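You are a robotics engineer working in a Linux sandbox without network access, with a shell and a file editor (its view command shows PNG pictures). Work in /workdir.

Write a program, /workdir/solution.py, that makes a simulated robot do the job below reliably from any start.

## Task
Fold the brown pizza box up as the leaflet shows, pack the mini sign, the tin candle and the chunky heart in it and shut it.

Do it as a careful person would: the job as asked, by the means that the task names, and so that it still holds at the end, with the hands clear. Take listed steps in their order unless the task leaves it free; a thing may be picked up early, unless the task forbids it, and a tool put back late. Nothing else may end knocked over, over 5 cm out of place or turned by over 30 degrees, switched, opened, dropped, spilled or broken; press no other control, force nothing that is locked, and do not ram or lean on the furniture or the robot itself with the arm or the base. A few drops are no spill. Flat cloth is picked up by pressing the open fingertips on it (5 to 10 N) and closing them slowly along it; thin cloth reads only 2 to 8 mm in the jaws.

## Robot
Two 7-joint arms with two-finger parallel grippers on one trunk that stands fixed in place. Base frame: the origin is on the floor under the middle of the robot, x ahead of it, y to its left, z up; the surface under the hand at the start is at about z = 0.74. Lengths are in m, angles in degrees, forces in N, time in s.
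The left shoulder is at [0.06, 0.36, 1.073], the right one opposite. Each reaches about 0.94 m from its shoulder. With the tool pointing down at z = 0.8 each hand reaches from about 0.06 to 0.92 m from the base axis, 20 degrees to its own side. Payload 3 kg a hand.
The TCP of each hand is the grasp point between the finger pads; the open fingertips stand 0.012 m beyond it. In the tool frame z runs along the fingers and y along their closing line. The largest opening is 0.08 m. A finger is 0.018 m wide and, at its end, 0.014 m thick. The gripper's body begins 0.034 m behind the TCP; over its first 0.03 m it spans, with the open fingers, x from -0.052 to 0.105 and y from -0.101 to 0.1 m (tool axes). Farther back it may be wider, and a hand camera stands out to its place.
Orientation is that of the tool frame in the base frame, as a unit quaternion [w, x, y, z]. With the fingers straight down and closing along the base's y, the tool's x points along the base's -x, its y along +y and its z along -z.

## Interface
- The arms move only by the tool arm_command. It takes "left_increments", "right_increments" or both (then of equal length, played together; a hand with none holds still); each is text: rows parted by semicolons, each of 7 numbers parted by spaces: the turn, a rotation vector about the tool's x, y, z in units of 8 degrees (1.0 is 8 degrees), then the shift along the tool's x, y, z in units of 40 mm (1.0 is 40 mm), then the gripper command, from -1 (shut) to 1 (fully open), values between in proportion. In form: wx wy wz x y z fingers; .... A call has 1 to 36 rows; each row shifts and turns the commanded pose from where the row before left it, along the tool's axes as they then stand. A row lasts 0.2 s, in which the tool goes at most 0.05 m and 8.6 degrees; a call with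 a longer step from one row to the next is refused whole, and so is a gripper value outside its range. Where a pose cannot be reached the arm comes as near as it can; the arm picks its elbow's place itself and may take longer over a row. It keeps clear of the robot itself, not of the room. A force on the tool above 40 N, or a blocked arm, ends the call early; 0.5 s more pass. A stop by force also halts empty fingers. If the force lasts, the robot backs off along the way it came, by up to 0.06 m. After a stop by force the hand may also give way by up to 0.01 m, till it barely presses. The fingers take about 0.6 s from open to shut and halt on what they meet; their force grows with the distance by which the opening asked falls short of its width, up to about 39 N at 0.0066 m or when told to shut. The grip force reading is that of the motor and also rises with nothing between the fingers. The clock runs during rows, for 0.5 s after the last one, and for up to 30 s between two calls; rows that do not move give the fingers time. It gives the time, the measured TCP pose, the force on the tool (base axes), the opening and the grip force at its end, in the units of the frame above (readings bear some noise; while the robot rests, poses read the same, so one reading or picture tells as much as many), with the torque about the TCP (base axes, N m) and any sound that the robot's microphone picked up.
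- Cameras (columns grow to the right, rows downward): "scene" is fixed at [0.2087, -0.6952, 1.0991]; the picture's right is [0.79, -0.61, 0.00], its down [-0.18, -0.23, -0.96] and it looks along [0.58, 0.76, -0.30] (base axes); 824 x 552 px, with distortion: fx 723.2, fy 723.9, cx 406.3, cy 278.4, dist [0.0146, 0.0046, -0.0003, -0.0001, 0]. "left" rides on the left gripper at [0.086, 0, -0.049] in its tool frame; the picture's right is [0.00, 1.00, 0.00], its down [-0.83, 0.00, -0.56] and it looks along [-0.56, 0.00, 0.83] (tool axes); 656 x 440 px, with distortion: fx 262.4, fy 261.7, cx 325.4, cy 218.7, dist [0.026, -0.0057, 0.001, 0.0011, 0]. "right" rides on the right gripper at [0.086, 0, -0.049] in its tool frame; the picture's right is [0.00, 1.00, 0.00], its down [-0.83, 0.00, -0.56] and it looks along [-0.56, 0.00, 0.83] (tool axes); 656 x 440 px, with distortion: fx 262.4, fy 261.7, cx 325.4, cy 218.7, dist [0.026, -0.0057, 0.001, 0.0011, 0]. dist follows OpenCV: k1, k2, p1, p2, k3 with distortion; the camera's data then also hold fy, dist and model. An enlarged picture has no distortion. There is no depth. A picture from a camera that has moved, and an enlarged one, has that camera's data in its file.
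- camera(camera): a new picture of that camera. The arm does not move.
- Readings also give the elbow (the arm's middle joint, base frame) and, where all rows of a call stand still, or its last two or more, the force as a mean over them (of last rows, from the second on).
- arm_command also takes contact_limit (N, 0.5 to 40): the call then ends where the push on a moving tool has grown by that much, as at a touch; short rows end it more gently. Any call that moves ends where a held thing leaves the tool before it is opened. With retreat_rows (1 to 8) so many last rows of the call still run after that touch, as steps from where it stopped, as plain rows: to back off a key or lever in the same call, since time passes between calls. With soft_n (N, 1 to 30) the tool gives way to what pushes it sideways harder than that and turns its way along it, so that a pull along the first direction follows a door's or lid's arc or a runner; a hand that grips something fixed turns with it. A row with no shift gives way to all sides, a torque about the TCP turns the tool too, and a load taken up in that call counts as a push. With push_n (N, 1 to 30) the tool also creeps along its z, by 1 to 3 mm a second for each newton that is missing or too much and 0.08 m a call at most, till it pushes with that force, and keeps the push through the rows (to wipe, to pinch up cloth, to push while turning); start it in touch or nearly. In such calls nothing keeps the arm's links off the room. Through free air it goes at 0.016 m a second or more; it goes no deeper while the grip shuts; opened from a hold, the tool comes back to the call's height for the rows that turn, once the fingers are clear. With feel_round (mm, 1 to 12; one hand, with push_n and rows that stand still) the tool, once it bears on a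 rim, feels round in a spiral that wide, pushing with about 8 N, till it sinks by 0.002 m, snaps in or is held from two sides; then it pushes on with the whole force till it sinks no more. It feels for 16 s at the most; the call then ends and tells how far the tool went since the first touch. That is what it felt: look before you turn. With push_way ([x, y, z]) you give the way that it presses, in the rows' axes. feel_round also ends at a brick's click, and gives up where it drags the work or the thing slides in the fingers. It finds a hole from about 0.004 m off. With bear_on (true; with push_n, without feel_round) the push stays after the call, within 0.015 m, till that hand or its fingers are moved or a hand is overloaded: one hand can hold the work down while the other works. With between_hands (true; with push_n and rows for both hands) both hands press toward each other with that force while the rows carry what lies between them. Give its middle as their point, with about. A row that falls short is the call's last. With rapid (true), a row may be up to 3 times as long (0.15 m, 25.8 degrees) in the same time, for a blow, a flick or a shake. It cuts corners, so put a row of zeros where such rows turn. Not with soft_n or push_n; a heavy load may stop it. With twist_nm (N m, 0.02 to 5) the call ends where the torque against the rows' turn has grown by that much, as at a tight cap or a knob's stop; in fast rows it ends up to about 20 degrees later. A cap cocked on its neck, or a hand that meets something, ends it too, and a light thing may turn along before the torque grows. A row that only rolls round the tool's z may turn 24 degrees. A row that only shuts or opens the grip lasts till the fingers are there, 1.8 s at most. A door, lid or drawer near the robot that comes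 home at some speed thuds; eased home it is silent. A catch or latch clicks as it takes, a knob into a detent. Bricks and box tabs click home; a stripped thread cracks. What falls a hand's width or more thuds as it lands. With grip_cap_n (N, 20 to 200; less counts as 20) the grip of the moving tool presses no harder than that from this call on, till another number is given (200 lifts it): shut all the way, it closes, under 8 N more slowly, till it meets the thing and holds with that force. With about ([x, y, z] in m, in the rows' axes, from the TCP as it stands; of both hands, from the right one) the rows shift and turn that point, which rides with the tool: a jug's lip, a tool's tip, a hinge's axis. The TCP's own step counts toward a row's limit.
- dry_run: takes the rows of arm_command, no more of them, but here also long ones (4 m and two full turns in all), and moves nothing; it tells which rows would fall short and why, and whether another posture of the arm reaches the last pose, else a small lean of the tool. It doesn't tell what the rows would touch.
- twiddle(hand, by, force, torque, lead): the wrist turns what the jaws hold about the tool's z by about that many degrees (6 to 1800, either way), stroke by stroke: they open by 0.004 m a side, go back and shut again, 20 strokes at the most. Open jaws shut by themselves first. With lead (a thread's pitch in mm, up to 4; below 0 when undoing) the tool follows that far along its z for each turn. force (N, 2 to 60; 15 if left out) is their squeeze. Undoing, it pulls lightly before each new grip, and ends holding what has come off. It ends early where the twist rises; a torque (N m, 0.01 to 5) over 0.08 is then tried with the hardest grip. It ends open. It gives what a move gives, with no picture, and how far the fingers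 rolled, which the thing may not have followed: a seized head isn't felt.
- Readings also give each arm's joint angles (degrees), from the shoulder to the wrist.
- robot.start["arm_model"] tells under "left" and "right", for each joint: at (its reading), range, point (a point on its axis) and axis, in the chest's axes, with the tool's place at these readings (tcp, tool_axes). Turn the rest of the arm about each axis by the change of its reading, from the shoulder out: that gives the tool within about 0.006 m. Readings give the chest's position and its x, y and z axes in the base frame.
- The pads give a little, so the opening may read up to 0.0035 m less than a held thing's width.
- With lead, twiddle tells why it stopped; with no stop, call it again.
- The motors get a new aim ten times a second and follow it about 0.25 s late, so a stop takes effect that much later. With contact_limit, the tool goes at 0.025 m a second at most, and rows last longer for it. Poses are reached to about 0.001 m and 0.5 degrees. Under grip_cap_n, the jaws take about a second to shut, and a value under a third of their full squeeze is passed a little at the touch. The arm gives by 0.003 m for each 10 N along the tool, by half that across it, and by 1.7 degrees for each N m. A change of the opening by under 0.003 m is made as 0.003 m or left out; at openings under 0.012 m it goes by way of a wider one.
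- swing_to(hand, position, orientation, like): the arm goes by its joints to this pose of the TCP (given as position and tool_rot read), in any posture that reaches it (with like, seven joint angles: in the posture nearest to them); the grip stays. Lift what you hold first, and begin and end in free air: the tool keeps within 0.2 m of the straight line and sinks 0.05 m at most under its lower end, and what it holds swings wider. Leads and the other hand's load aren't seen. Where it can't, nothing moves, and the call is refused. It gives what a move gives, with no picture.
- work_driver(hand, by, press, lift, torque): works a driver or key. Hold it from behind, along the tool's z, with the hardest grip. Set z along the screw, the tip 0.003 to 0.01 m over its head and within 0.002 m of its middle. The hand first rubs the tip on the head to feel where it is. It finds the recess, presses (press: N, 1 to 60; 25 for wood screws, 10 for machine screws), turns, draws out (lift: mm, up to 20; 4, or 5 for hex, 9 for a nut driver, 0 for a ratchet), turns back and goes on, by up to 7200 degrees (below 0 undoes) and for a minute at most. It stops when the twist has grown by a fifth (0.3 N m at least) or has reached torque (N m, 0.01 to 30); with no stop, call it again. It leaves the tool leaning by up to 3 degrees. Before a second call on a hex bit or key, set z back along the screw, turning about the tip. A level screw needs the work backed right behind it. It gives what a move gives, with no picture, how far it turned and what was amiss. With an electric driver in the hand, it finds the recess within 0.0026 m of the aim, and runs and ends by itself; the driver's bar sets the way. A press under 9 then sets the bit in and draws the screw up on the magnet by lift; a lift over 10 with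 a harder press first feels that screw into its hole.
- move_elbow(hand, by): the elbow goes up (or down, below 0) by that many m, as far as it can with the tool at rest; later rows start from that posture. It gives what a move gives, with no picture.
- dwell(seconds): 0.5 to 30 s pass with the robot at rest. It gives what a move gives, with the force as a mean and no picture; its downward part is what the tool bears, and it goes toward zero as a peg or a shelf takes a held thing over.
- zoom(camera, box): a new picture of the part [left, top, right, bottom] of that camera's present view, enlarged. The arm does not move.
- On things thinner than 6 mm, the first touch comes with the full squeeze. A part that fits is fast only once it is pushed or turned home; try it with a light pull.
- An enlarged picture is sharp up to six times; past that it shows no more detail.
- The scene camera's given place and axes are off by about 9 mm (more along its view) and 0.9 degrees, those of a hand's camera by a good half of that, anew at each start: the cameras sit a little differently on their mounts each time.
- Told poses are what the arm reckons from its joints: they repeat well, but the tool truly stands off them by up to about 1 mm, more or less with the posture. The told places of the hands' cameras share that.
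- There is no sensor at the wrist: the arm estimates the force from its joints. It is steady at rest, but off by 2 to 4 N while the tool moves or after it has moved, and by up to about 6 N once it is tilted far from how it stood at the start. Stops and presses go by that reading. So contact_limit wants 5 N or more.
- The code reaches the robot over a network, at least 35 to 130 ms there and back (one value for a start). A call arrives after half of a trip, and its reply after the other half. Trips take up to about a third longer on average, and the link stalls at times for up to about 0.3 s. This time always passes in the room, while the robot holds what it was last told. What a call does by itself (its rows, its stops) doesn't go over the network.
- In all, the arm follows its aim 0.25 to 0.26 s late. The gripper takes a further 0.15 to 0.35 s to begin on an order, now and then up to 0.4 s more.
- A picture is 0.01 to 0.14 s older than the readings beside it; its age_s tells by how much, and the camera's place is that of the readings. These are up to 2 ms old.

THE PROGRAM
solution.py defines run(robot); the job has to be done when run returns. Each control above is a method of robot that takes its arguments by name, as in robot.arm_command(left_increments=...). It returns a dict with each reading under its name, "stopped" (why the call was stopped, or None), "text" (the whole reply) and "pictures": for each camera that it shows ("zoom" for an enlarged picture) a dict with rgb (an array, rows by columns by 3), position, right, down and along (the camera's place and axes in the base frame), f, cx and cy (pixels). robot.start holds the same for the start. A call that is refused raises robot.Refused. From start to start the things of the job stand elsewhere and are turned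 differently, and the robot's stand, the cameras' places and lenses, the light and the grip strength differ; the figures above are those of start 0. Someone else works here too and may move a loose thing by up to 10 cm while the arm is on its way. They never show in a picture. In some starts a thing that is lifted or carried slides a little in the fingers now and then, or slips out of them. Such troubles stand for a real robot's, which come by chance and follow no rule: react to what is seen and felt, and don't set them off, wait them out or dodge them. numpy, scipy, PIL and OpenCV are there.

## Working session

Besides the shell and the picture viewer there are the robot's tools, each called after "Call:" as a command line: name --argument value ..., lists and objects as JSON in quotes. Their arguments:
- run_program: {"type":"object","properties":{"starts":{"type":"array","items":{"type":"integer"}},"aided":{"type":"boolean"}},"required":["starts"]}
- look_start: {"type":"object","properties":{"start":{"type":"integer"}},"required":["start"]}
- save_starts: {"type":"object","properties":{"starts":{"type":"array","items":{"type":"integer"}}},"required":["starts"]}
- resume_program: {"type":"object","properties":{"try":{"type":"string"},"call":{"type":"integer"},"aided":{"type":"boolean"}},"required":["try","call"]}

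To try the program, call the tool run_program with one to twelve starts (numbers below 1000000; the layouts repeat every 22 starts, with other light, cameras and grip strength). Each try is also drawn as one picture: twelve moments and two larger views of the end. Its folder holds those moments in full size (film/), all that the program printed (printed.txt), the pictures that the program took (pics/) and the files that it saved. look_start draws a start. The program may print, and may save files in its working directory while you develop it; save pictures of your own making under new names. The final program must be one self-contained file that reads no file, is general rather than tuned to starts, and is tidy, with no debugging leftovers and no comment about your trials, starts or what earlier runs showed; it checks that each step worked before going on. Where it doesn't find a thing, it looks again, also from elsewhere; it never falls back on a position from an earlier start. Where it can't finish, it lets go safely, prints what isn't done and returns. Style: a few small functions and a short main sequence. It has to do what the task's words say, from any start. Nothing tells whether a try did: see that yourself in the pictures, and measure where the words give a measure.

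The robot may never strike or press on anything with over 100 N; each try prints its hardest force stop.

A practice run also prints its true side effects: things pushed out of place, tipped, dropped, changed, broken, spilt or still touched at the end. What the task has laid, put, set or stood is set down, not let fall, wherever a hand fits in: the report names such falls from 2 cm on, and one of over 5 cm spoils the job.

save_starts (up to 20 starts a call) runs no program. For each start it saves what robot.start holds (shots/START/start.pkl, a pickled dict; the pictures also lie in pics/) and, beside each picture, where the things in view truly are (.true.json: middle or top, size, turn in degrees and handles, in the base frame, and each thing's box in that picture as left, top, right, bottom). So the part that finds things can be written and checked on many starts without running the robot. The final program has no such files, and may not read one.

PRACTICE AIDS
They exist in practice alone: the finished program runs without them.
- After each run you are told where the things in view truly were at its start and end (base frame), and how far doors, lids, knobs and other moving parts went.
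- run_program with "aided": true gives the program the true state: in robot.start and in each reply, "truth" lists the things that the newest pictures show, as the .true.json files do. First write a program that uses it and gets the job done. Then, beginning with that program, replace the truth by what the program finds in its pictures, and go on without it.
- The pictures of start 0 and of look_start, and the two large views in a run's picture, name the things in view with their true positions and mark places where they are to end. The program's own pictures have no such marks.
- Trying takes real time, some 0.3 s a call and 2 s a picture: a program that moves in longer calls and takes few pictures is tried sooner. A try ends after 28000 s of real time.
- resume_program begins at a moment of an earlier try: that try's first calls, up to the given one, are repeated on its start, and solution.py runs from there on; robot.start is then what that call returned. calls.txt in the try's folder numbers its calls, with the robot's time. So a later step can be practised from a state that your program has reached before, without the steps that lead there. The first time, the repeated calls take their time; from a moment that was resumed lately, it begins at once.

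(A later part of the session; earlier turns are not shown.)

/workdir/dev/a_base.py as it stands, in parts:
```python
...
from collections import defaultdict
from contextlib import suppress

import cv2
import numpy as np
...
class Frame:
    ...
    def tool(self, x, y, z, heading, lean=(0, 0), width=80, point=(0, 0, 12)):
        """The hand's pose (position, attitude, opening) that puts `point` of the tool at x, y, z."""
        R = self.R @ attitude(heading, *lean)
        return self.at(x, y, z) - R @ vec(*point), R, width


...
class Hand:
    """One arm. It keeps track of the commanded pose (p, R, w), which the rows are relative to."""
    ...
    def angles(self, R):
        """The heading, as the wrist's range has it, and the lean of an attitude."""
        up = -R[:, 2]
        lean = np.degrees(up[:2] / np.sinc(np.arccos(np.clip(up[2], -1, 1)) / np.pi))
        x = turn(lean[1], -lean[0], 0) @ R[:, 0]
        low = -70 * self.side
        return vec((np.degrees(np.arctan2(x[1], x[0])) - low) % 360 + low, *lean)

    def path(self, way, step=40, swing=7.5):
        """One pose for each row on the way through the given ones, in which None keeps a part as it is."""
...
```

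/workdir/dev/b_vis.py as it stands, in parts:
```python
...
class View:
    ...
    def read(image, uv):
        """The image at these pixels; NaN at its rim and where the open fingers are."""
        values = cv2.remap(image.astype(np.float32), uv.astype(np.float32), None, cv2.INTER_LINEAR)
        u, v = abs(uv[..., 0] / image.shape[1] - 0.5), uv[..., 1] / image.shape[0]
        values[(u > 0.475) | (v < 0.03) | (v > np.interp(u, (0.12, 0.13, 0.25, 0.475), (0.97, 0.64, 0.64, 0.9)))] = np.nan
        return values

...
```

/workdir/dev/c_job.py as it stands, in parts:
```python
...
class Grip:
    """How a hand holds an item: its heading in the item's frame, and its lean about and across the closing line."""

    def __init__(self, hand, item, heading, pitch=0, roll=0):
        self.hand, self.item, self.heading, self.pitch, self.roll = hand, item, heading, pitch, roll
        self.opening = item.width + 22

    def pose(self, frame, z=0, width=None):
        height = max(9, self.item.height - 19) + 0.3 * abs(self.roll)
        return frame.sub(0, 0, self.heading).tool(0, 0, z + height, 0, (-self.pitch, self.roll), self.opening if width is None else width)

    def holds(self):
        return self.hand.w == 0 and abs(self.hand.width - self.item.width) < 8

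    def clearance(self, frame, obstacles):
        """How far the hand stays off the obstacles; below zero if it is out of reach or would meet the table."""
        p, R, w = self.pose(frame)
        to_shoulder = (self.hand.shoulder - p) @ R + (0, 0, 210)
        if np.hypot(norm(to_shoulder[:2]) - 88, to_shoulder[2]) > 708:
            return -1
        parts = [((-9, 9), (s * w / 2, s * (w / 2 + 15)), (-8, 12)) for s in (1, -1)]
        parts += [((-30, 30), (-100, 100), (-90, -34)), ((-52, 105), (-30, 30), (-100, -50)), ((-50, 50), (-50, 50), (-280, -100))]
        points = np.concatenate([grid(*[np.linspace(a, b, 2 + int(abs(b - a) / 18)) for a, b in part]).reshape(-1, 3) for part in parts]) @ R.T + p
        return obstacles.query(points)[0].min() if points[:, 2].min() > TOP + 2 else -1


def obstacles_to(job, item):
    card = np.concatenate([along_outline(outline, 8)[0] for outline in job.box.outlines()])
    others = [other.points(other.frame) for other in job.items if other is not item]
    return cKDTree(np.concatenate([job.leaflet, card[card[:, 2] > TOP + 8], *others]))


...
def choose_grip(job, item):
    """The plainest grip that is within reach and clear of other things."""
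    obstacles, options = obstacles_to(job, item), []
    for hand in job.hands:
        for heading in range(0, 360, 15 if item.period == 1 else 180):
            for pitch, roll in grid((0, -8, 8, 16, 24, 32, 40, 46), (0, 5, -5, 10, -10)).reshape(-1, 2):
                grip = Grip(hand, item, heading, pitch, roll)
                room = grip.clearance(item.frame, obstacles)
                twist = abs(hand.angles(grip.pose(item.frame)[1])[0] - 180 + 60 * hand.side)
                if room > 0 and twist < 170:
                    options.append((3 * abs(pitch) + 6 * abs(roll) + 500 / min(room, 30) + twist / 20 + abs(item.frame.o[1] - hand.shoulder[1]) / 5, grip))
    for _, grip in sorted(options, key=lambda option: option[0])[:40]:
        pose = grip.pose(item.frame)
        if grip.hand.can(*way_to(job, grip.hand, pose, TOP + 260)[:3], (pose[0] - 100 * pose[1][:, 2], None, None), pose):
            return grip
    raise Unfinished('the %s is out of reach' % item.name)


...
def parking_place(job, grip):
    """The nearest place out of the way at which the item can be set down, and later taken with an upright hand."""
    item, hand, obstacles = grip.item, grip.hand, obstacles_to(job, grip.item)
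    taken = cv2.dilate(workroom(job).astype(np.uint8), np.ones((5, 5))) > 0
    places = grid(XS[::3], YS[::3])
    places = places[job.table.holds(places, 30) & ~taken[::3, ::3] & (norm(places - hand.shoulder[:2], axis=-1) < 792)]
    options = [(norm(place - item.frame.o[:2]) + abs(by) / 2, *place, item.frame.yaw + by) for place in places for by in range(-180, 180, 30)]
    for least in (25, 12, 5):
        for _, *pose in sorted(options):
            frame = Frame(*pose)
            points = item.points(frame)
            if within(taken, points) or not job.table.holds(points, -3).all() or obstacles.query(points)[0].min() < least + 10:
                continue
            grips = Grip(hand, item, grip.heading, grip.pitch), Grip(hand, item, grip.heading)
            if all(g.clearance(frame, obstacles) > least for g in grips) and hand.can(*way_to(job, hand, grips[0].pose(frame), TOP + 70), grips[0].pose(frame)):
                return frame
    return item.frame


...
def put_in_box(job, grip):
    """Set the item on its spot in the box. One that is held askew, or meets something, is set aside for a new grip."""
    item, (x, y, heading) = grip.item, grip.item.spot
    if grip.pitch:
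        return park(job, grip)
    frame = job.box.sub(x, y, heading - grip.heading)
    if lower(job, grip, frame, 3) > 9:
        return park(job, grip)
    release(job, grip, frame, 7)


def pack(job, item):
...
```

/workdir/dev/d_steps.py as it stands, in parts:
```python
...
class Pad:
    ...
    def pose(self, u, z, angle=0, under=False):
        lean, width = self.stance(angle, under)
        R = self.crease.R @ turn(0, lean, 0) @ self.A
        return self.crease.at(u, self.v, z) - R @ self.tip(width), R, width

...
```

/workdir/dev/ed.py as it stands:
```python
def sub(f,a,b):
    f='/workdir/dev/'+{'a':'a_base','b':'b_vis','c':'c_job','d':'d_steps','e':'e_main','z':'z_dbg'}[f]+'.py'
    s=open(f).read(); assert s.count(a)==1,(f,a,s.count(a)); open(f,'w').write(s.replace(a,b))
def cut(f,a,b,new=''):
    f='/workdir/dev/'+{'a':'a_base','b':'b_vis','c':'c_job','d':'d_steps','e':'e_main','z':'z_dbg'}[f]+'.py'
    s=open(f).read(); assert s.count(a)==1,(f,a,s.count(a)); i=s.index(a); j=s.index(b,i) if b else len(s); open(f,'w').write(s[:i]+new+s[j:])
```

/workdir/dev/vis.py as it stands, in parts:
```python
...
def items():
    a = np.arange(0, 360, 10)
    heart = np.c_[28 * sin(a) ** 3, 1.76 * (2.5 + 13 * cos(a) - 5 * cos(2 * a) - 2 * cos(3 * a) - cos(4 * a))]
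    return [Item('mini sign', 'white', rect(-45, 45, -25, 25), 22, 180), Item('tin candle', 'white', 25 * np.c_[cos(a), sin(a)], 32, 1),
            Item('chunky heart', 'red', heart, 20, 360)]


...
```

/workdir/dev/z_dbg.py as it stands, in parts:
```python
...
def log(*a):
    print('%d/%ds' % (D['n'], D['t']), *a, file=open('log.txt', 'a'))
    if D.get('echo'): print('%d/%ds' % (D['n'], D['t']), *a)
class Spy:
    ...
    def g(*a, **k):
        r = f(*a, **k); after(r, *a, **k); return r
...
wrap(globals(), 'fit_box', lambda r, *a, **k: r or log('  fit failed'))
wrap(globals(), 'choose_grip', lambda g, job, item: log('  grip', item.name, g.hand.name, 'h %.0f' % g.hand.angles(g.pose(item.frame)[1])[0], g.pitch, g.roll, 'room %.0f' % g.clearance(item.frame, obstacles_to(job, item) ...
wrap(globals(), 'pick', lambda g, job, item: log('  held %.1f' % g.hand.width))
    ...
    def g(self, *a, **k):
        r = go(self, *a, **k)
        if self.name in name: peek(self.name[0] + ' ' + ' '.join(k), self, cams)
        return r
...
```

```bash
cd /workdir; python3 - <<'E'
exec(open('/workdir/dev/ed.py').read())
sub('c','''    """How a hand holds an item: its heading in the item's frame, and its lean about and across the closing line."""

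    def __init__(self, hand, item, heading, pitch=0, roll=0):
        self.hand, self.item, self.heading, self.pitch, self.roll = hand, item, heading, pitch, roll
''','''    """How a hand holds an item: its heading in the item's frame, its lean about and across the closing line, and how far off centre."""

    def __init__(self, hand, item, heading, pitch=0, roll=0, offset=0):
        self.hand, self.item, self.heading, self.pitch, self.roll, self.offset = hand, item, heading, pitch, roll, offset
''')
sub('c','.tool(0, 0, z + height, 0, (-self.pitch','.tool(self.offset, 0, z + height, 0, (-self.pitch')
cut('c','''    obstacles, options = obstacles_to(job, item), []''','''    for _, grip in sorted(options''','''    obstacles, options = obstacles_to(job, item), []
    offsets = (0, -25, 25) if item.outline[:, 0].max() > 40 else (0,)
    for hand, heading in product(job.hands, range(0, 360, 15 if item.period == 1 else 180)):
        for pitch, roll, offset in product((0, -8, 8, -16, 16, -24, 24, 32, 40, 46), (0, 5, -5, 10, -10), offsets):
            grip = Grip(hand, item, heading, pitch, roll, offset)
            room = grip.clearance(item.frame, obstacles)
            twist = abs(hand.angles(grip.pose(item.frame)[1])[0] - 180 + 60 * hand.side)
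            if room > 0 and twist < 170:
                awkward = 3 * abs(pitch) + 6 * abs(roll) + 2 * abs(offset) + twist / 20
                options.append((awkward + 500 / min(room, 30) + abs(item.frame.o[1] - hand.shoulder[1]) / 5, grip))
''')
sub('c','Grip(hand, item, grip.heading, grip.pitch), Grip','Grip(hand, item, grip.heading, grip.pitch, 0, grip.offset), Grip')
sub('c','    if grip.pitch:\n','    if grip.pitch or grip.offset:\n')
sub('a','from contextlib import suppress\n','from contextlib import suppress\nfrom itertools import product\n')
sub('z',"g.pitch, g.roll, 'room","g.pitch, g.roll, g.offset, 'room")
E
sh dev/build res 127_start21 328 <<'E'
_can = Hand.can
def can(self, *way):
    state = self.p, self.R, self.w
    rows = self.rows(self.path(way, 150, 30)); self.p, self.R, self.w = state
    r = self.robot.dry_run(**{self.name + '_increments': rows})
    ok = _can(self, *way)
    if not ok: log('can', self.angles(way[-1][1]), str(r)[:330])
    return ok
Hand.can = can
def go(job):
    pack(job, job.items[0])
E
```

```text
(no output)
```

Call:
resume_program --try "127_start21" --call 328 --aided true

```text
start 21: the program ran to its end; ended at 866 s after 63 calls; force stops 1, the hardest at 40 N; side effects: none; picture: runs/133_start21/film.png
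truly, at the start (base frame, m): brown pizza box middle [0.665, 0.054, 0.741], turned -176.0 degrees; mini sign middle [0.921, -0.336, 0.751], turned -136.0 degrees; brown pizza box inside top [0.666, 0.052, 0.743], turned -176.0 degrees; tin candle middle [0.696, -0.377, 0.756], turned -150.0 degrees; chunky heart middle [0.674, 0.33, 0.75], turned 87.0 degrees; brown pizza box right front ear middle [0.546, 0.162, 0.741], turned to -0.0 degrees (shut 90.0, open 0.0); brown pizza box inner wall middle [0.652, 0.223, 0.741], turned to 0.0 degrees (shut 90.0, open 0.0); brown pizza box wall top middle [0.654, 0.197, 0.741], turned to -0.0 degrees (shut 90.0, open 0.0); brown pizza box front wall middle [0.657, 0.169, 0.741], turned to -0.0 degrees (shut 90.0, open 0.0); brown pizza box right side middle [0.555, 0.045, 0.741], turned to -0.0 degrees (shut 90.0, open 0.0); brown pizza box right lid wing middle [0.583, -0.183, 0.741], turned to 0.0 degrees (shut 90.0, open 0.0); brown pizza box lid flap middle [0.691, -0.277, 0.741], turned to 0.0 degrees (shut 90.0, open 0.0); brown pizza box left front ear middle [0.767, 0.179, 0.741], turned to -0.0 degrees (shut 90.0, open 0.0); brown pizza box right back ear middle [0.564, -0.07, 0.741], turned to 0.0 degrees (shut 90.0, open 0.0); brown pizza box lid middle [0.683, -0.172, 0.741], turned to 0.0 degrees (shut 90.0, open 0.0); brown pizza box left side middle [0.776, 0.062, 0.741], turned to 0.0 degrees (shut 90.0, open 0.0)
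truly, at the end (base frame, m): brown pizza box middle [0.636, 0.047, 0.741], turned 120.0 degrees; mini sign middle [0.665, 0.031, 0.754], turned -149.0 degrees; brown pizza box inside top [0.635, 0.046, 0.743], turned 120.0 degrees; tin candle middle [0.696, -0.377, 0.756], turned -150.0 degrees; chunky heart middle [0.786, 0.341, 0.75], turned 58.0 degrees; brown pizza box left lid wing middle [0.535, -0.12, 0.851], turned to 52.9 degrees (shut 90.0, open 0.0); brown pizza box wall top middle [0.713, 0.091, 0.79], turned to 83.1 degrees (shut 90.0, open 0.0); brown pizza box right side middle [0.593, 0.122, 0.766], turned to 89.0 degrees (shut 90.0, open 0.0); brown pizza box right lid wing middle [0.44, 0.041, 0.851], turned to 50.4 degrees (shut 90.0, open 0.0); brown pizza box left side middle [0.68, -0.029, 0.766], turned to 89.0 degrees (shut 90.0, open 0.0); brown pizza box inner wall middle [0.71, 0.089, 0.767], turned to 95.9 degrees (shut 90.0, open 0.0); brown pizza box front wall middle [0.716, 0.093, 0.766], turned to 89.4 degrees (shut 90.0, open 0.0); brown pizza box right back ear middle [0.529, 0.053, 0.766], turned to 86.4 degrees (shut 90.0, open 0.0); brown pizza box lid flap middle [0.448, -0.063, 0.919], turned to 94.6 degrees (shut 90.0, open 0.0); brown pizza box left back ear middle [0.589, -0.05, 0.766], turned to 86.4 degrees (shut 90.0, open 0.0); brown pizza box lid middle [0.479, -0.045, 0.84], turned to 15.7 degrees (shut 90.0, open 0.0)
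truly, parts that move: brown pizza box right front ear turns from 90 (shut) to 0 (open) degrees: -0 at the start, -74 to 98.7 on the way, 89.6 at the end; brown pizza box inner wall turns from 90 (shut) to 0 (open) degrees: 0 at the start, 0 to 121.7 on the way, 95.9 at the end; brown pizza box wall top turns from 90 (shut) to 0 (open) degrees: -0 at the start, -0 to 89.1 on the way, 83.1 at the end; brown pizza box front wall turns from 90 (shut) to 0 (open) degrees: -0 at the start, -0 to 91.8 on the way, 89.4 at the end; brown pizza box right side turns from 90 (shut) to 0 (open) degrees: -0 at the start, -0 to 159.6 on the way, 89 at the end; brown pizza box right lid wing turns from 90 (shut) to 0 (open) degrees: 0 at the start, 0 to 95 on the way, 50.4 at the end; brown pizza box lid flap turns from 90 (shut) to 0 (open) degrees: 0 at the start, 0 to 172 on the way, 94.6 at the end; brown pizza box left front ear turns from 90 (shut) to 0 (open) degrees: -0 at the start, -75.2 to 101.6 on the way, 89.6 at the end
331/768s can [403.5 -29.  -27.5] {'stopped': None, 'text': 'right hand would fall short: row 9, 10 (row 9: joint 2, 7 at its end (1 is at the shoulder); short by 0.012 m and 0.0 degrees; another posture of the arm reaches the last pose)', 'right hand would fall short': 'row 9, 10 (row 9: joint 2, 7 at its end (1 is at the shoulder); short by 0.012 m and 0.0 deg
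333/768s can [403.5 -33.4 -31.7] {'stopped': None, 'text': 'right hand would fall short: row 9, 10 (row 9: joint 2, 7 at its end (1 is at the shoulder); short by 0.034 m and 0.0 degrees; another posture of the arm reaches the last pose)', 'right hand would fall short': 'row 9, 10 (row 9: joint 2, 7 at its end (1 is at the shoulder); short by 0.034 m and 0.0 deg
335/768s   grip mini sign right h 224 -24 -5 25 room 73
338/774s   sight mini sign True [ 922.1 -335.1   43.5] err [ 1.1  0.9 -0.5]
341/780s   held 50.0
346/792s   lowered 2.0 [ 846.  -356.    43.5] w 49.4
351/798s   sight mini sign True [ 847.5 -355.2   45. ] err [2.5 2.8 0. ]
354/802s  look [635.8  46.4 -59.3] err [-0.7 -0.3  0.5] 
357/807s   grip mini sign right h 225 0 0 0 room 55
360/811s   sight mini sign True [ 846.3 -356.4   45. ] err [1.3 1.6 0. ]
368/824s   grip mini sign right h 225 0 0 0 room 55
371/829s   sight mini sign True [ 797.1 -284.2   45. ] err [1.1 2.8 0. ]
374/832s   grip mini sign right h 225 0 0 0 room 40
377/837s   sight mini sign True [ 797.3 -285.3   45. ] err [1.3 1.7 0. ]
380/844s   held 49.3
383/856s   lowered 0.3 [666.4  32.1  30.7] w 49.3
388/861s   sight mini sign True [668.6  33.   31.5] err [3.6 2.  0.5]
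391/866s  look [635.8  46.5 -59.3] err [-0.7 -0.2  0.4]
```

```bash
cd /workdir && wc -l dev/*.py && cat dev/build && cat dev/a_base.py
```

```text
   290 dev/a_base.py
   282 dev/b_vis.py
     6 dev/c1.py
     7 dev/c2.py
    26 dev/c3.py
    14 dev/c4.py
    28 dev/c5.py
    19 dev/c6.py
    22 dev/c7.py
    17 dev/c8.py
   323 dev/c_job.py
    33 dev/cl.py
   329 dev/d_steps.py
    22 dev/dbg.py
   113 dev/e_main.py
     6 dev/ed.py
     9 dev/el.py
    13 dev/g2.py
    31 dev/gaps.py
    80 dev/kin.py
    14 dev/layouts.py
   106 dev/lib0.py
    97 dev/lib1.py
   191 dev/lib2.py
    27 dev/mock.py
    18 dev/mont.py
    25 dev/o1.py
    20 dev/off.py
    22 dev/off2.py
    50 dev/opt.py
    10 dev/ortho.py
    19 dev/s2.py
     7 dev/s3.py
    31 dev/scan.py
    23 dev/sm.py
   319 dev/steps.py
   319 dev/steps_080.py
    14 dev/sv.py
    47 dev/sw.py
    20 dev/t1.py
    12 dev/t10.py
    26 dev/t2.py
    22 dev/t3.py
    22 dev/t4.py
    12 dev/t5.py
    21 dev/t6.py
    16 dev/t7.py
    21 dev/t8.py
    10 dev/t9.py
    19 dev/top.py
    16 dev/tr.py
   222 dev/vis.py
    66 dev/world.py
   126 dev/z_dbg.py
  3660 total
#!/bin/sh
# build            -> final solution;  build dbg -> with logging;  build res TRY CALL <<code -> resume helper
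cd /workdir/dev
cat a_base.py b_vis.py c_job.py d_steps.py e_main.py > ../solution.py
[ -n "$1" ] && cat z_dbg.py >> ../solution.py
if [ "$1" = res ]; then
python3 - "$2" "$3" >> ../solution.py <<'P'
import sys,base64
print("STATE = pickle.loads(__import__('base64').b64decode(%r))" % base64.b64encode(open('/workdir/runs/%s/state_%s.pkl'%(sys.argv[1],sys.argv[2]),'rb').read()))
print("def run(robot):\n    job = restore(robot, STATE); D['n'] = %s; D['echo'] = 1\n    try: go(job)\n    except (Unfinished, Stopped) as e: print('Not done', e)" % sys.argv[2])
P
cat >> ../solution.py
fi
[ "$1" = add ] && cat >> ../solution.py
python3 -c "exec(open('/workdir/solution.py').read())"
"""Fold the pizza box, pack the sign, the candle and the heart in it, and shut it.

Lengths are in mm and angles in degrees. The box's frame lies on the table under the middle of its
base, with x toward the far side wall and y toward the front wall.
"""
import re
from collections import defaultdict
from contextlib import suppress
from itertools import product

import cv2
import numpy as np
from numpy.linalg import norm
from scipy.optimize import least_squares
from scipy.spatial import cKDTree
from scipy.spatial.transform import Rotation

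TOP = 740.0
STILL = (None, None, None)


class Stopped(Exception):
    """A move did not go as planned; the step may be tried again."""


class Unfinished(Exception):
    """The job cannot be carried on."""


# ------------------------------------------------------------------ geometry

def vec(*a):
    return np.array(a, float)


def sin(a):
    return np.sin(np.radians(a))


def cos(a):
    return np.cos(np.radians(a))


def turn(x, y, z):
    return Rotation.from_rotvec(np.radians([x, y, z])).as_matrix()


def attitude(heading, lean_x=0, lean_y=0):
    """The tool pointing down, its camera toward `heading`, its wrist leaning toward +x and +y."""
    return turn(-lean_y, lean_x, 0) @ turn(0, 0, heading) @ turn(180, 0, 0)


class Frame:
    """A level frame on the table."""

    def __init__(self, x, y, yaw):
        self.o, self.yaw, self.R = vec(x, y, TOP), yaw, turn(0, 0, yaw)

    def at(self, x, y, z=0):
        return self.o + self.R @ vec(x, y, z)

    def local(self, p):
        return (p - self.o) @ self.R

    def sub(self, x, y, yaw):
        return Frame(*self.at(x, y)[:2], self.yaw + yaw)

    def toward(self, other, share):
        return Frame(*(self.o + share * (other.o - self.o))[:2], self.yaw + share * (other.yaw - self.yaw))

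    def tool(self, x, y, z, heading, lean=(0, 0), width=80, point=(0, 0, 12)):
        """The hand's pose (position, attitude, opening) that puts `point` of the tool at x, y, z."""
        R = self.R @ attitude(heading, *lean)
        return self.at(x, y, z) - R @ vec(*point), R, width


ROOM = Frame(0, 0, 0)


def rect(x0, x1, y0, y1):
    return [(x0, y0), (x1, y0), (x1, y1), (x0, y1)]


def mirrored(*half):
    return [*half, *[(-x, y) for x, y in half[::-1]]]


def side_panels(name, s):
    def flip(*outline):
        return [(x * s, y) for x, y in outline]
    side = name + ' side'
    return {side: ('base', (86.6 * s, 0), (s, 0), flip(*rect(86.6, 134.6, -88.2, 88.2))),
            name + ' front ear': (side, (0, 88.2), (0, 1), flip((90, 88.2), (133, 88.2), (133, 127.5), (122.5, 147), (90, 147))),
            name + ' back ear': (side, (0, -88.2), (0, -1), flip((90, -88.2), (133, -88.2), (133, -123), (122.5, -143), (90, -143))),
            name + ' wing': ('lid', (82 * s, 0), (s, 0), flip((82, -305), (122.3, -290), (122.3, -192), (112.5, -173), (99, -157), (82, -145)))}


# The blank's panels: the parent, a point of the crease, the way outward from it, and the outline when flat.
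PANELS = {'base': (None, None, None, rect(-86.6, 86.6, -91.5, 91.5)),
          'front wall': ('base', (0, 91.5), (0, 1), rect(-85, 85, 91.5, 139.7)),
          'wall top': ('front wall', (0, 139.7), (0, 1), rect(-83.5, 83.5, 139.7, 146.4)),
          'inner wall': ('wall top', (0, 146.4), (0, 1), mirrored((83.5, 146.4), (81.5, 191.5), (65, 191.5), (63, 194.5), (33, 194.5), (31, 191.5))),
          'back wall': ('base', (0, -91.5), (0, -1), rect(-85, 85, -139.7, -91.5)),
          'lid': ('back wall', (0, -139.7), (0, -1), rect(-82, 82, -312.5, -139.7)),
          'flap': ('lid', (0, -312.5), (0, -1), mirrored((76, -312.5), (65.5, -351.7))),
          **side_panels('far', 1), **side_panels('near', -1)}


def folded(name, angles):
    """The turn and shift that take a panel from the flat blank to its place at these crease angles."""
    parent, point, out, _ = PANELS[name]
    if parent is None:
        return np.eye(3), np.zeros(3)
    R, o = turn(*(angles.get(name, 0) * vec(out[1], -out[0], 0))), vec(*point, 1.5)
    Rp, tp = folded(parent, angles)
    return Rp @ R, Rp @ (o - R @ o) + tp


def carried(name, angles, x, y):
    """Where a point of a panel's outer face comes to be."""
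    R, t = folded(name, angles)
    return R @ vec(x, y, 0) + t


class Box(Frame):
    """Where the box is, and how far its creases are bent."""

    def __init__(self, x, y, yaw, angles=()):
        super().__init__(x, y, yaw)
        self.angles = dict(angles)

    def moved(self, frame):
        return Box(*frame.o[:2], frame.yaw, self.angles)

    def bent(self, angles):
        return Box(*self.o[:2], self.yaw, {**self.angles, **angles})

    def panel(self, name, points):
        R, t = folded(name, self.angles)
        return (points @ R.T + t) @ self.R.T + self.o

    def outlines(self):
        return [self.panel(name, np.c_[outline, np.zeros(len(outline))]) for name, (*_, outline) in PANELS.items()]

    def faces(self):
        """Each panel's outline as it is seen from above: on its inner face when flat, on its outer face when upright."""
        for name, (*_, outline) in PANELS.items():
            yield name, np.c_[outline, np.full(len(outline), np.clip(4 * folded(name, self.angles)[0][2, 2], 0, 3))]


def along_outline(outline, step):
    """Points all round a polygon, and the side that each lies on."""
    sides = np.roll(outline, -1, 0) - outline
    counts = np.maximum(norm(sides, axis=1) // step, 1).astype(int)
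    points = [corner + side * (np.arange(n)[:, None] + 0.5) / n for corner, side, n in zip(outline, sides, counts)]
    return np.concatenate(points), np.repeat(sides, counts, 0)


# ------------------------------------------------------------------ moving

class Hand:
    """One arm. It keeps track of the commanded pose (p, R, w), which the rows are relative to."""

    def __init__(self, robot, name):
        self.robot, self.name, self.side = robot, name, 1 if name == 'left' else -1
        self.shoulder, self.mount = vec(60, 360 * self.side, 1073), np.zeros(7)
        self.reply, self.way_out, self.other, self.clicks = robot.start, np.zeros(3), None, 0
        self.w = self.width
        self.sync()

    def read(self, key):
        return np.array(self.reply[self.name + '_' + key])

    @property
    def width(self):
        return float(self.read('width')) * 1000

    def pose(self):
        return self.read('position') * 1000, Rotation.from_quat(self.read('tool_rot')[[1, 2, 3, 0]]).as_matrix()

    def point(self, x=0, y=0, z=12):
        p, R = self.pose()
        return p + R @ vec(x, y, z)

    def sync(self):
        (self.p, self.R), self.crept = self.pose(), False

    def angles(self, R):
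        """The heading, as the wrist's range has it, and the lean of an attitude."""
        up = -R[:, 2]
        lean = np.degrees(up[:2] / np.sinc(np.arccos(np.clip(up[2], -1, 1)) / np.pi))
        x = turn(lean[1], -lean[0], 0) @ R[:, 0]
        low = -70 * self.side
        return vec((np.degrees(np.arctan2(x[1], x[0])) - low) % 360 + low, *lean)

    def path(self, way, step=40, swing=7.5):
        """One pose for each row on the way through the given ones, in which None keeps a part as it is."""
        poses = [(self.p, self.R, self.w)]
        for goal in way:
            p, R, w = (old if new is None else new for old, new in zip(poses[-1], goal))
            p0, a0, a = poses[-1][0], self.angles(poses[-1][1]), self.angles(R)
            n = max(1, int(np.ceil(max(norm(p - p0) / step, norm(a - a0) / swing) - 1e-6)))
            poses += [(p0 + t * (p - p0), attitude(*(a0 + t * (a - a0))), w) for t in np.arange(1, n + 1) / n]
        return poses[1:]

    def rows(self, poses):
        rows = []
        for p, R, w in poses:
            spin = np.degrees(Rotation.from_matrix(self.R.T @ R).as_rotvec())
            rows.append(' '.join('%.5f' % v for v in (*spin / 8, *(p - self.p) @ self.R / 40, np.clip(w / 40 - 1, -1, 1))))
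            self.p, self.R, self.w = p, R, w
        return ';'.join(rows)

    def go(self, *way, step=40, swing=7.5, push=None, **options):
        if push is not None:
            options.update(push_n=float(norm(push)), push_way=list(push @ self.R / norm(push)))
        return play({self: self.path(way, step, swing)}, **options)

    def can(self, *way):
        """Whether the arm could go through these poses."""
        state = self.p, self.R, self.w
        rows = self.rows(self.path(way, 150, 30))
        self.p, self.R, self.w = state
        try:
            return self.name + ' hand would fall short' not in self.robot.dry_run(**{self.name + '_increments': rows})
        except self.robot.Refused:
            return False

    def swing(self, p, R, joints):
        """Go to a pose by the joints, in the posture that is nearest to these angles."""
        with suppress(self.robot.Refused):
            quaternion = np.roll(Rotation.from_matrix(R).as_quat(), 1)
            self.reply = self.other.reply = self.robot.swing_to(hand=self.name, position=list(p / 1000), orientation=list(quaternion), like=list(joints))
            self.sync()

    def shift(self, d, w=None, **options):
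        return self.go((self.p + d, None, w), **options)

    def jaws(self, w):
        self.go((None, None, w), *[STILL] * 4)

    def press(self, force, **options):
        self.go(*[STILL] * 4, push=vec(0, 0, -force), **options)

    def touch(self, depth=9):
        """Sink slowly until the fingers meet something."""
        if not self.shift(vec(0, 0, -depth), step=0.5, contact_limit=6):
            raise Stopped('nothing was felt under the %s hand' % self.name)

    def above(self, height):
        """The pose at least this high over the present one, and nearer the shoulder if the arm is stretched."""
        out = (self.p - self.shoulder)[:2]
        return vec(*self.shoulder[:2] + out * min(1, 740 / norm(out)), max(self.p[2], TOP + height)), None, None

    def enter(self, pose, height=70, aside=60):
        """Come to the pose from above and from the hand's own side."""
        p, R, w = pose
        z = max(p[2] + 15, TOP + height)
        self.go((vec(*self.p[:2], max(self.p[2], z)), None, None), (vec(p[0], p[1] + aside * self.side, z), R, w), (vec(*p[:2], z), R, w), pose)

    def leave(self, d, w=None):
        """Go clear of what the hand bears on."""
        self.go((self.p + d, None, w), STILL, step=25)
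        self.sync()


def play(paths, **options):
    """Send hands along their paths, together. True if a touch that was asked for ended the move."""
    count, first = max(map(len, paths.values())), next(iter(paths))
    for i in range(0, count, 36):
        rows = {hand.name + '_increments': hand.rows((path + path[-1:] * count)[i:min(i + 36, count)]) for hand, path in paths.items()}
        first.reply = first.other.reply = reply = first.robot.arm_command(**rows, **options)
        first.clicks += sum(line.count('click') for line in reply['text'].splitlines() if 'heard' in line)
        trouble = reply['stopped']
        for hand in paths:
            hand.crept = hand.crept or 'push_n' in options
            if not hand.crept and norm(hand.pose()[0] - hand.p) > 6 + norm(hand.read('wrist_force')):
                trouble = trouble or 'the %s hand fell short' % hand.name
        if trouble:
            for hand in (first, first.other):
                if hand in paths or not hand.crept:
                    hand.sync()
            # Card that only leaned on open fingers counts as held, too; that it has left them does no harm.
            if any('(%s hand): the held thing' % hand.name in trouble and hand.w > 0 for hand in (first, first.other)):
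                row = i + int(re.search(r'row (\d+)', trouble)[1])
                return play({hand: hand.path(path[min(row, len(path)) - 1:]) for hand, path in paths.items()}, **options)
            if reply['stopped'] and 'contact_limit' in options:
                return True
            raise Stopped(trouble)
    return False
```

```bash
cd /workdir && cat dev/c_job.py
```

```text
# ------------------------------------------------------------------ keeping track

# Where the left and the right hand look from: x, y, height of the fingertips, heading.
OVER_TABLE = (((520, 200, 280, 180), (520, -240, 280, 180)), ((690, 340, 280, 90), (690, -390, 280, 270)))
OVER_BLANK = (((10, 150, 230, 90), (10, -300, 230, 270)),)
OVER_TRAY = (((0, 90, 240, 90), (-150, -160, 250, 180)),)
OVER_STATION = (((-70, 20, 240, 180), (170, -30, 240, 360)),)
# With the elbows out, the wrists keep clear of each other when the hands work side by side.
ELBOWS_UP, ELBOWS_OUT = (-14, 12, 11, 113, -2, 55, -92), (-70, 38, 78, 112, -42, 66, -84)
# With the elbow level, a hand close to its shoulder can lean toward it.
ELBOW_LEVEL = (-74, 72, 95, 105, -70, 90, -58)


class Job:
    """The hands, and what is known of the table and the things on it."""

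    def __init__(self, robot):
        self.robot = robot
        self.hands = self.left, self.right = Hand(robot, 'left'), Hand(robot, 'right')
        self.left.other, self.right.other = self.right, self.left
        self.items, self.packed, self.locked = things_to_pack(), [], {}
        self.box = self.table = self.leaflet = self.station = None
        self.stances = OVER_BLANK

    def view(self, hand):
        view = View(self.robot.camera(camera=hand.name)['pictures'][hand.name], hand.mount)
        if self.leaflet is not None:
            view.hide(self.leaflet)
        return view

    def views(self, frame, stances, aside=0):
        """Pictures from these stances; with `aside`, from so much higher and farther out."""
        views = []
        for pair in stances:
            ways = {}
            for hand, (x, y, z, heading) in zip(self.hands, pair):
                ways[hand] = hand.path([hand.above(z + aside), frame.tool(x, y + aside * hand.side, z + aside, heading)])
            with suppress(Stopped):
                play(ways)
            views += [self.view(hand) for hand in self.hands]
        return views

    def survey(self):
        """Find the blank, the table, the leaflet and the items, and learn how the cameras sit."""
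        for aside in (0, 40, -40, 80):
            for hand in self.hands:
                hand.mount[:] = 0
            views = self.views(ROOM, OVER_TABLE, aside)
            self.box = fit_box(views, find_box(views, {}), mounts=[hand.mount for hand in self.hands])
            with suppress(Stopped):
                if self.box:
                    self.table = Table(views, self.box)
                    self.leaflet = find_leaflet(views, self.box, self.table)
                    break
        else:
            raise Unfinished('the blank, the table and the leaflet were not all found')
        for view in views:
            view.hide(self.leaflet)
        for item in self.items:
            self.search(item, views)

    def search(self, item, views=()):
        """Find the item in these views, or else in new ones."""
        for aside in (0, -70, 60, -120, None):
            if views and any(item.find(some, self.table) for some in (views, *zip(views))):
                return
            if aside is not None:
                views = self.views(ROOM, OVER_TABLE, aside if self.stances is OVER_BLANK else abs(aside))
        raise Unfinished('the %s was not found' % item.name)

    def look(self, expected):
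        """See where the box is now and how it is bent, given the creases that should have changed. Check on the items."""
        for aside in (0, 70, 130):
            views = self.views(self.box, self.stances, aside)
            seen = self.measure(views, self.box, expected) or self.measure(views, find_box(views, self.box.bent(expected).angles), expected)
            if seen:
                self.box = seen
                for item in self.items:
                    if item not in self.packed and item.gone(views):
                        self.search(item, views)
                return
        raise Unfinished('the box was not recognised')

    def measure(self, views, place, expected):
        """The box as these views show it. The creases are judged a second time once its place is known well."""
        for _ in range(2):
            box = place and guess_angles(views, self.box.moved(place), self.table, expected)
            place = box and fit_box(views, box, [crease for crease in box.angles if crease not in self.locked])
        return place

    def let_go(self):
        """Open what is gripped and take both hands off the work, the one that pushed first."""
        for hand in sorted(self.hands, key=lambda hand: -norm(hand.way_out)):
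            with suppress(Stopped):
                if hand.w < 45 and hand.width > 1:
                    hand.jaws(80 if hand.w else min(80, hand.width + 25))
                if hand.way_out.any():
                    hand.leave(hand.way_out)
            with suppress(Stopped):
                hand.leave(vec(0, 0, max(0, TOP + 130 - hand.p[2])))
            hand.way_out = np.zeros(3)

    def stand_back(self, posture):
        """Wait high up, each hand on its own side."""
        goals = {hand: ROOM.tool(660, 30 + 400 * hand.side, 260, 180 - 90 * hand.side) for hand in self.hands}
        with suppress(Stopped):
            play({hand: hand.path([hand.above(260), goal]) for hand, goal in goals.items()})
        for hand, (p, R, _) in goals.items():
            if norm(hand.p - p) > 10 or abs(hand.read('joint angles') - posture)[:3].max() > 20:
                hand.swing(p, R, posture)


# ------------------------------------------------------------------ carrying

# Where the card and the hands come near the table during the folding, in the box's frame.
WORKROOM = [rect(-150, 150, -305, 190), rect(0, 185, 35, 115), rect(0, 172, -300, -240), rect(-95, 95, 0, 205),
            rect(-33, 33, 0, 285), rect(-150, 135, -392, 0), rect(-30, 70, -425, 0)]
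# The same while the blank is squared up.
PUSHROOM = [rect(-108, 108, 160, 190), rect(-148, 148, -256, -226)]


class Grip:
    """How a hand holds an item: its heading in the item's frame, its lean about and across the closing line, and how far off centre."""

    def __init__(self, hand, item, heading, pitch=0, roll=0, offset=0):
        self.hand, self.item, self.heading, self.pitch, self.roll, self.offset = hand, item, heading, pitch, roll, offset
        self.opening = item.width + 22

    def pose(self, frame, z=0, width=None):
        height = max(9, self.item.height - 19) + 0.3 * abs(self.roll)
        return frame.sub(0, 0, self.heading).tool(self.offset, 0, z + height, 0, (-self.pitch, self.roll), self.opening if width is None else width)

    def holds(self):
        return self.hand.w == 0 and abs(self.hand.width - self.item.width) < 8

    def clearance(self, frame, obstacles):
        """How far the hand stays off the obstacles; below zero if it is out of reach or would meet the table."""
        p, R, w = self.pose(frame)
        to_shoulder = (self.hand.shoulder - p) @ R + (0, 0, 210)
        if np.hypot(norm(to_shoulder[:2]) - 88, to_shoulder[2]) > 708:
            return -1
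        parts = [((-9, 9), (s * w / 2, s * (w / 2 + 15)), (-8, 12)) for s in (1, -1)]
        parts += [((-30, 30), (-100, 100), (-90, -34)), ((-52, 105), (-30, 30), (-100, -50)), ((-50, 50), (-50, 50), (-280, -100))]
        points = np.concatenate([grid(*[np.linspace(a, b, 2 + int(abs(b - a) / 18)) for a, b in part]).reshape(-1, 3) for part in parts]) @ R.T + p
        return obstacles.query(points)[0].min() if points[:, 2].min() > TOP + 2 else -1


def obstacles_to(job, item):
    card = np.concatenate([along_outline(outline, 8)[0] for outline in job.box.outlines()])
    others = [other.points(other.frame) for other in job.items if other is not item]
    return cKDTree(np.concatenate([job.leaflet, card[card[:, 2] > TOP + 8], *others]))


def way_to(job, hand, pose, z):
    """The way, at the height z, to above a pose, by a lane that is clear of both the leaflet and the lid."""
    (x, y, _), R, w = pose
    lane = job.table.near + 115
    return [(vec(*hand.p[:2], z), None, None), (vec(lane, hand.p[1], z), None, None), (vec(lane, y, z), R, w), (vec(x, y, z), R, w)]


def choose_grip(job, item):
    """The plainest grip that is within reach and clear of other things."""
    obstacles, options = obstacles_to(job, item), []
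    offsets = (0, -25, 25) if item.outline[:, 0].max() > 40 else (0,)
    for hand, heading in product(job.hands, range(0, 360, 15 if item.period == 1 else 180)):
        for pitch, roll, offset in product((0, -8, 8, -16, 16, -24, 24, 32, 40, 46), (0, 5, -5, 10, -10), offsets):
            grip = Grip(hand, item, heading, pitch, roll, offset)
            room = grip.clearance(item.frame, obstacles)
            twist = abs(hand.angles(grip.pose(item.frame)[1])[0] - 180 + 60 * hand.side)
            if room > 0 and twist < 170:
                awkward = 3 * abs(pitch) + 6 * abs(roll) + 2 * abs(offset) + twist / 20
                options.append((awkward + 500 / min(room, 30) + abs(item.frame.o[1] - hand.shoulder[1]) / 5, grip))
    for _, grip in sorted(options, key=lambda option: option[0])[:40]:
        pose = grip.pose(item.frame)
        if grip.hand.can(*way_to(job, grip.hand, pose, TOP + 260)[:3], (pose[0] - 100 * pose[1][:, 2], None, None), pose):
            return grip
    raise Unfinished('the %s is out of reach' % item.name)


def sight(job, grip, frame):
    """Look at the item from just behind the grip; True if it is seen."""
    p, R, _ = grip.pose(frame)
    grip.hand.go((p - 100 * R[:, 2], R, 80))
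    grip.item.frame = frame
    return grip.item.sight(job.view(grip.hand))


def pick(job, item):
    """Take hold of the item, which may not be where it was seen last. Gives the grip."""
    for _ in range(5):
        job.stand_back(ELBOWS_UP)
        grip, known = choose_grip(job, item), item.frame
        hand = grip.hand
        hand.go(*way_to(job, hand, grip.pose(known), TOP + 260)[:3])
        if not sight(job, grip, known):
            job.search(item)
            continue
        turned = (item.frame.yaw - known.yaw + item.period / 2) % item.period - item.period / 2
        item.frame = Frame(*item.frame.o[:2], known.yaw + turned)
        if norm(item.frame.o - known.o) < 15 and abs(turned) < 12:
            p, R, w = grip.pose(item.frame)
            hand.go((p - 40 * R[:, 2], R, w))
            if not hand.go((p, R, w), step=5, contact_limit=10):
                hand.jaws(0)
                if abs(hand.width - item.width) < 2.5:
                    return grip
                hand.jaws(80)
            hand.go((p - 100 * R[:, 2], R, 80))
    raise Unfinished('the %s could not be gripped' % item.name)


def lower(job, grip, frame, level):
    """Carry the item over what stands in its way and lower it until it touches. Gives how much too high that is."""
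    hand, grip.roll = grip.hand, 0
    p, R, w = grip.pose(frame, level, 0)
    clear = 62 if job.box.angles else 42
    hand.go(*way_to(job, hand, (p, R, w), p[2] - level + clear), step=25, swing=6)
    if not grip.holds():
        raise Stopped('the %s has slipped' % grip.item.name)
    hand.go((p + vec(0, 0, 5), R, w), step=5, contact_limit=8) or hand.touch(12)
    return hand.pose()[0][2] - p[2]


def release(job, grip, frame, gap):
    hand = grip.hand
    hand.shift(vec(0, 0, 0.5))
    hand.jaws(hand.width + gap)
    hand.shift(-70 * hand.R[:, 2], step=20)
    sight(job, grip, frame) or job.search(grip.item)


def route(job):
    """The places on the box's way to its station. The open blank is dragged there as it lies, and then squared up."""
    stop = job.station.sub(0, -137, job.box.yaw - job.station.yaw).sub(0, 137, 0)
    direct = job.locked or (abs(stop.o - job.box.o)[:2] < (25, 12)).all()
    return [job.box, job.station] if direct else [job.box, stop, job.station]


def workroom(job):
    """The map of where no item may stand: round the folding station, and on the box's way there."""
    places = route(job)
    legs = [[start.toward(end, share) for share in np.linspace(0, 1, 15)] for start, end in zip(places, places[1:])]
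    polygons = [outline for leg in legs for frame in leg for outline in job.box.moved(frame).outlines()]
    for frames, shapes in (([job.station], WORKROOM), (legs[-1], PUSHROOM)):
        polygons += [np.array([frame.at(*corner) for corner in shape]) for frame in frames for shape in shapes]
    return covered(polygons, 6)


def within(area, points):
    return area[tuple(np.clip(cells(points).round().astype(int), 0, np.subtract(area.shape, 1)).T)].any()


def parking_place(job, grip):
    """The nearest place out of the way at which the item can be set down, and later taken with an upright hand."""
    item, hand, obstacles = grip.item, grip.hand, obstacles_to(job, grip.item)
    taken = cv2.dilate(workroom(job).astype(np.uint8), np.ones((5, 5))) > 0
    places = grid(XS[::3], YS[::3])
    places = places[job.table.holds(places, 30) & ~taken[::3, ::3] & (norm(places - hand.shoulder[:2], axis=-1) < 792)]
    options = [(norm(place - item.frame.o[:2]) + abs(by) / 2, *place, item.frame.yaw + by) for place in places for by in range(-180, 180, 30)]
    for least in (25, 12, 5):
        for _, *pose in sorted(options):
            frame = Frame(*pose)
            points = item.points(frame)
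            if within(taken, points) or not job.table.holds(points, -3).all() or obstacles.query(points)[0].min() < least + 10:
                continue
            grips = Grip(hand, item, grip.heading, grip.pitch, 0, grip.offset), Grip(hand, item, grip.heading)
            if all(g.clearance(frame, obstacles) > least for g in grips) and hand.can(*way_to(job, hand, grips[0].pose(frame), TOP + 70), grips[0].pose(frame)):
                return frame
    return item.frame


def park(job, grip):
    frame = parking_place(job, grip)
    lower(job, grip, frame, 0)
    release(job, grip, frame, 20)


def carry(job, item, put):
    """Pick the item and put it somewhere. If that goes wrong, set it aside or let go of it low, and find it again."""
    with suppress(Stopped):
        grip = pick(job, item)
        with suppress(Stopped):
            return put(job, grip)
        if grip.holds():
            with suppress(Stopped):
                return park(job, grip)
            grip.hand.touch(90)
    job.let_go()
    job.search(item)


def make_room(job):
    """Move the items that are in the way of the folding."""
    for _ in range(8):
        area = workroom(job)
        blocking = [item for item in job.items if within(area, item.points(item.frame))]
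        if not blocking:
            return
        carry(job, min(blocking, key=lambda item: item.frame.o[0]), park)
    raise Unfinished('there is no room to fold the box')


def put_in_box(job, grip):
    """Set the item on its spot in the box. One that is held askew, or meets something, is set aside for a new grip."""
    item, (x, y, heading) = grip.item, grip.item.spot
    if grip.pitch or grip.offset:
        return park(job, grip)
    frame = job.box.sub(x, y, heading - grip.heading)
    if lower(job, grip, frame, 3) > 9:
        return park(job, grip)
    release(job, grip, frame, 7)


def pack(job, item):
    for _ in range(6):
        carry(job, item, put_in_box)
        job.look({})
        x, y, _ = job.box.local(item.points(item.frame)).T
        if abs(x).max() < 80 and -88 < y.min() and y.max() < 78:
            return job.packed.append(item)
    raise Unfinished('the %s is not in the box' % item.name)
```

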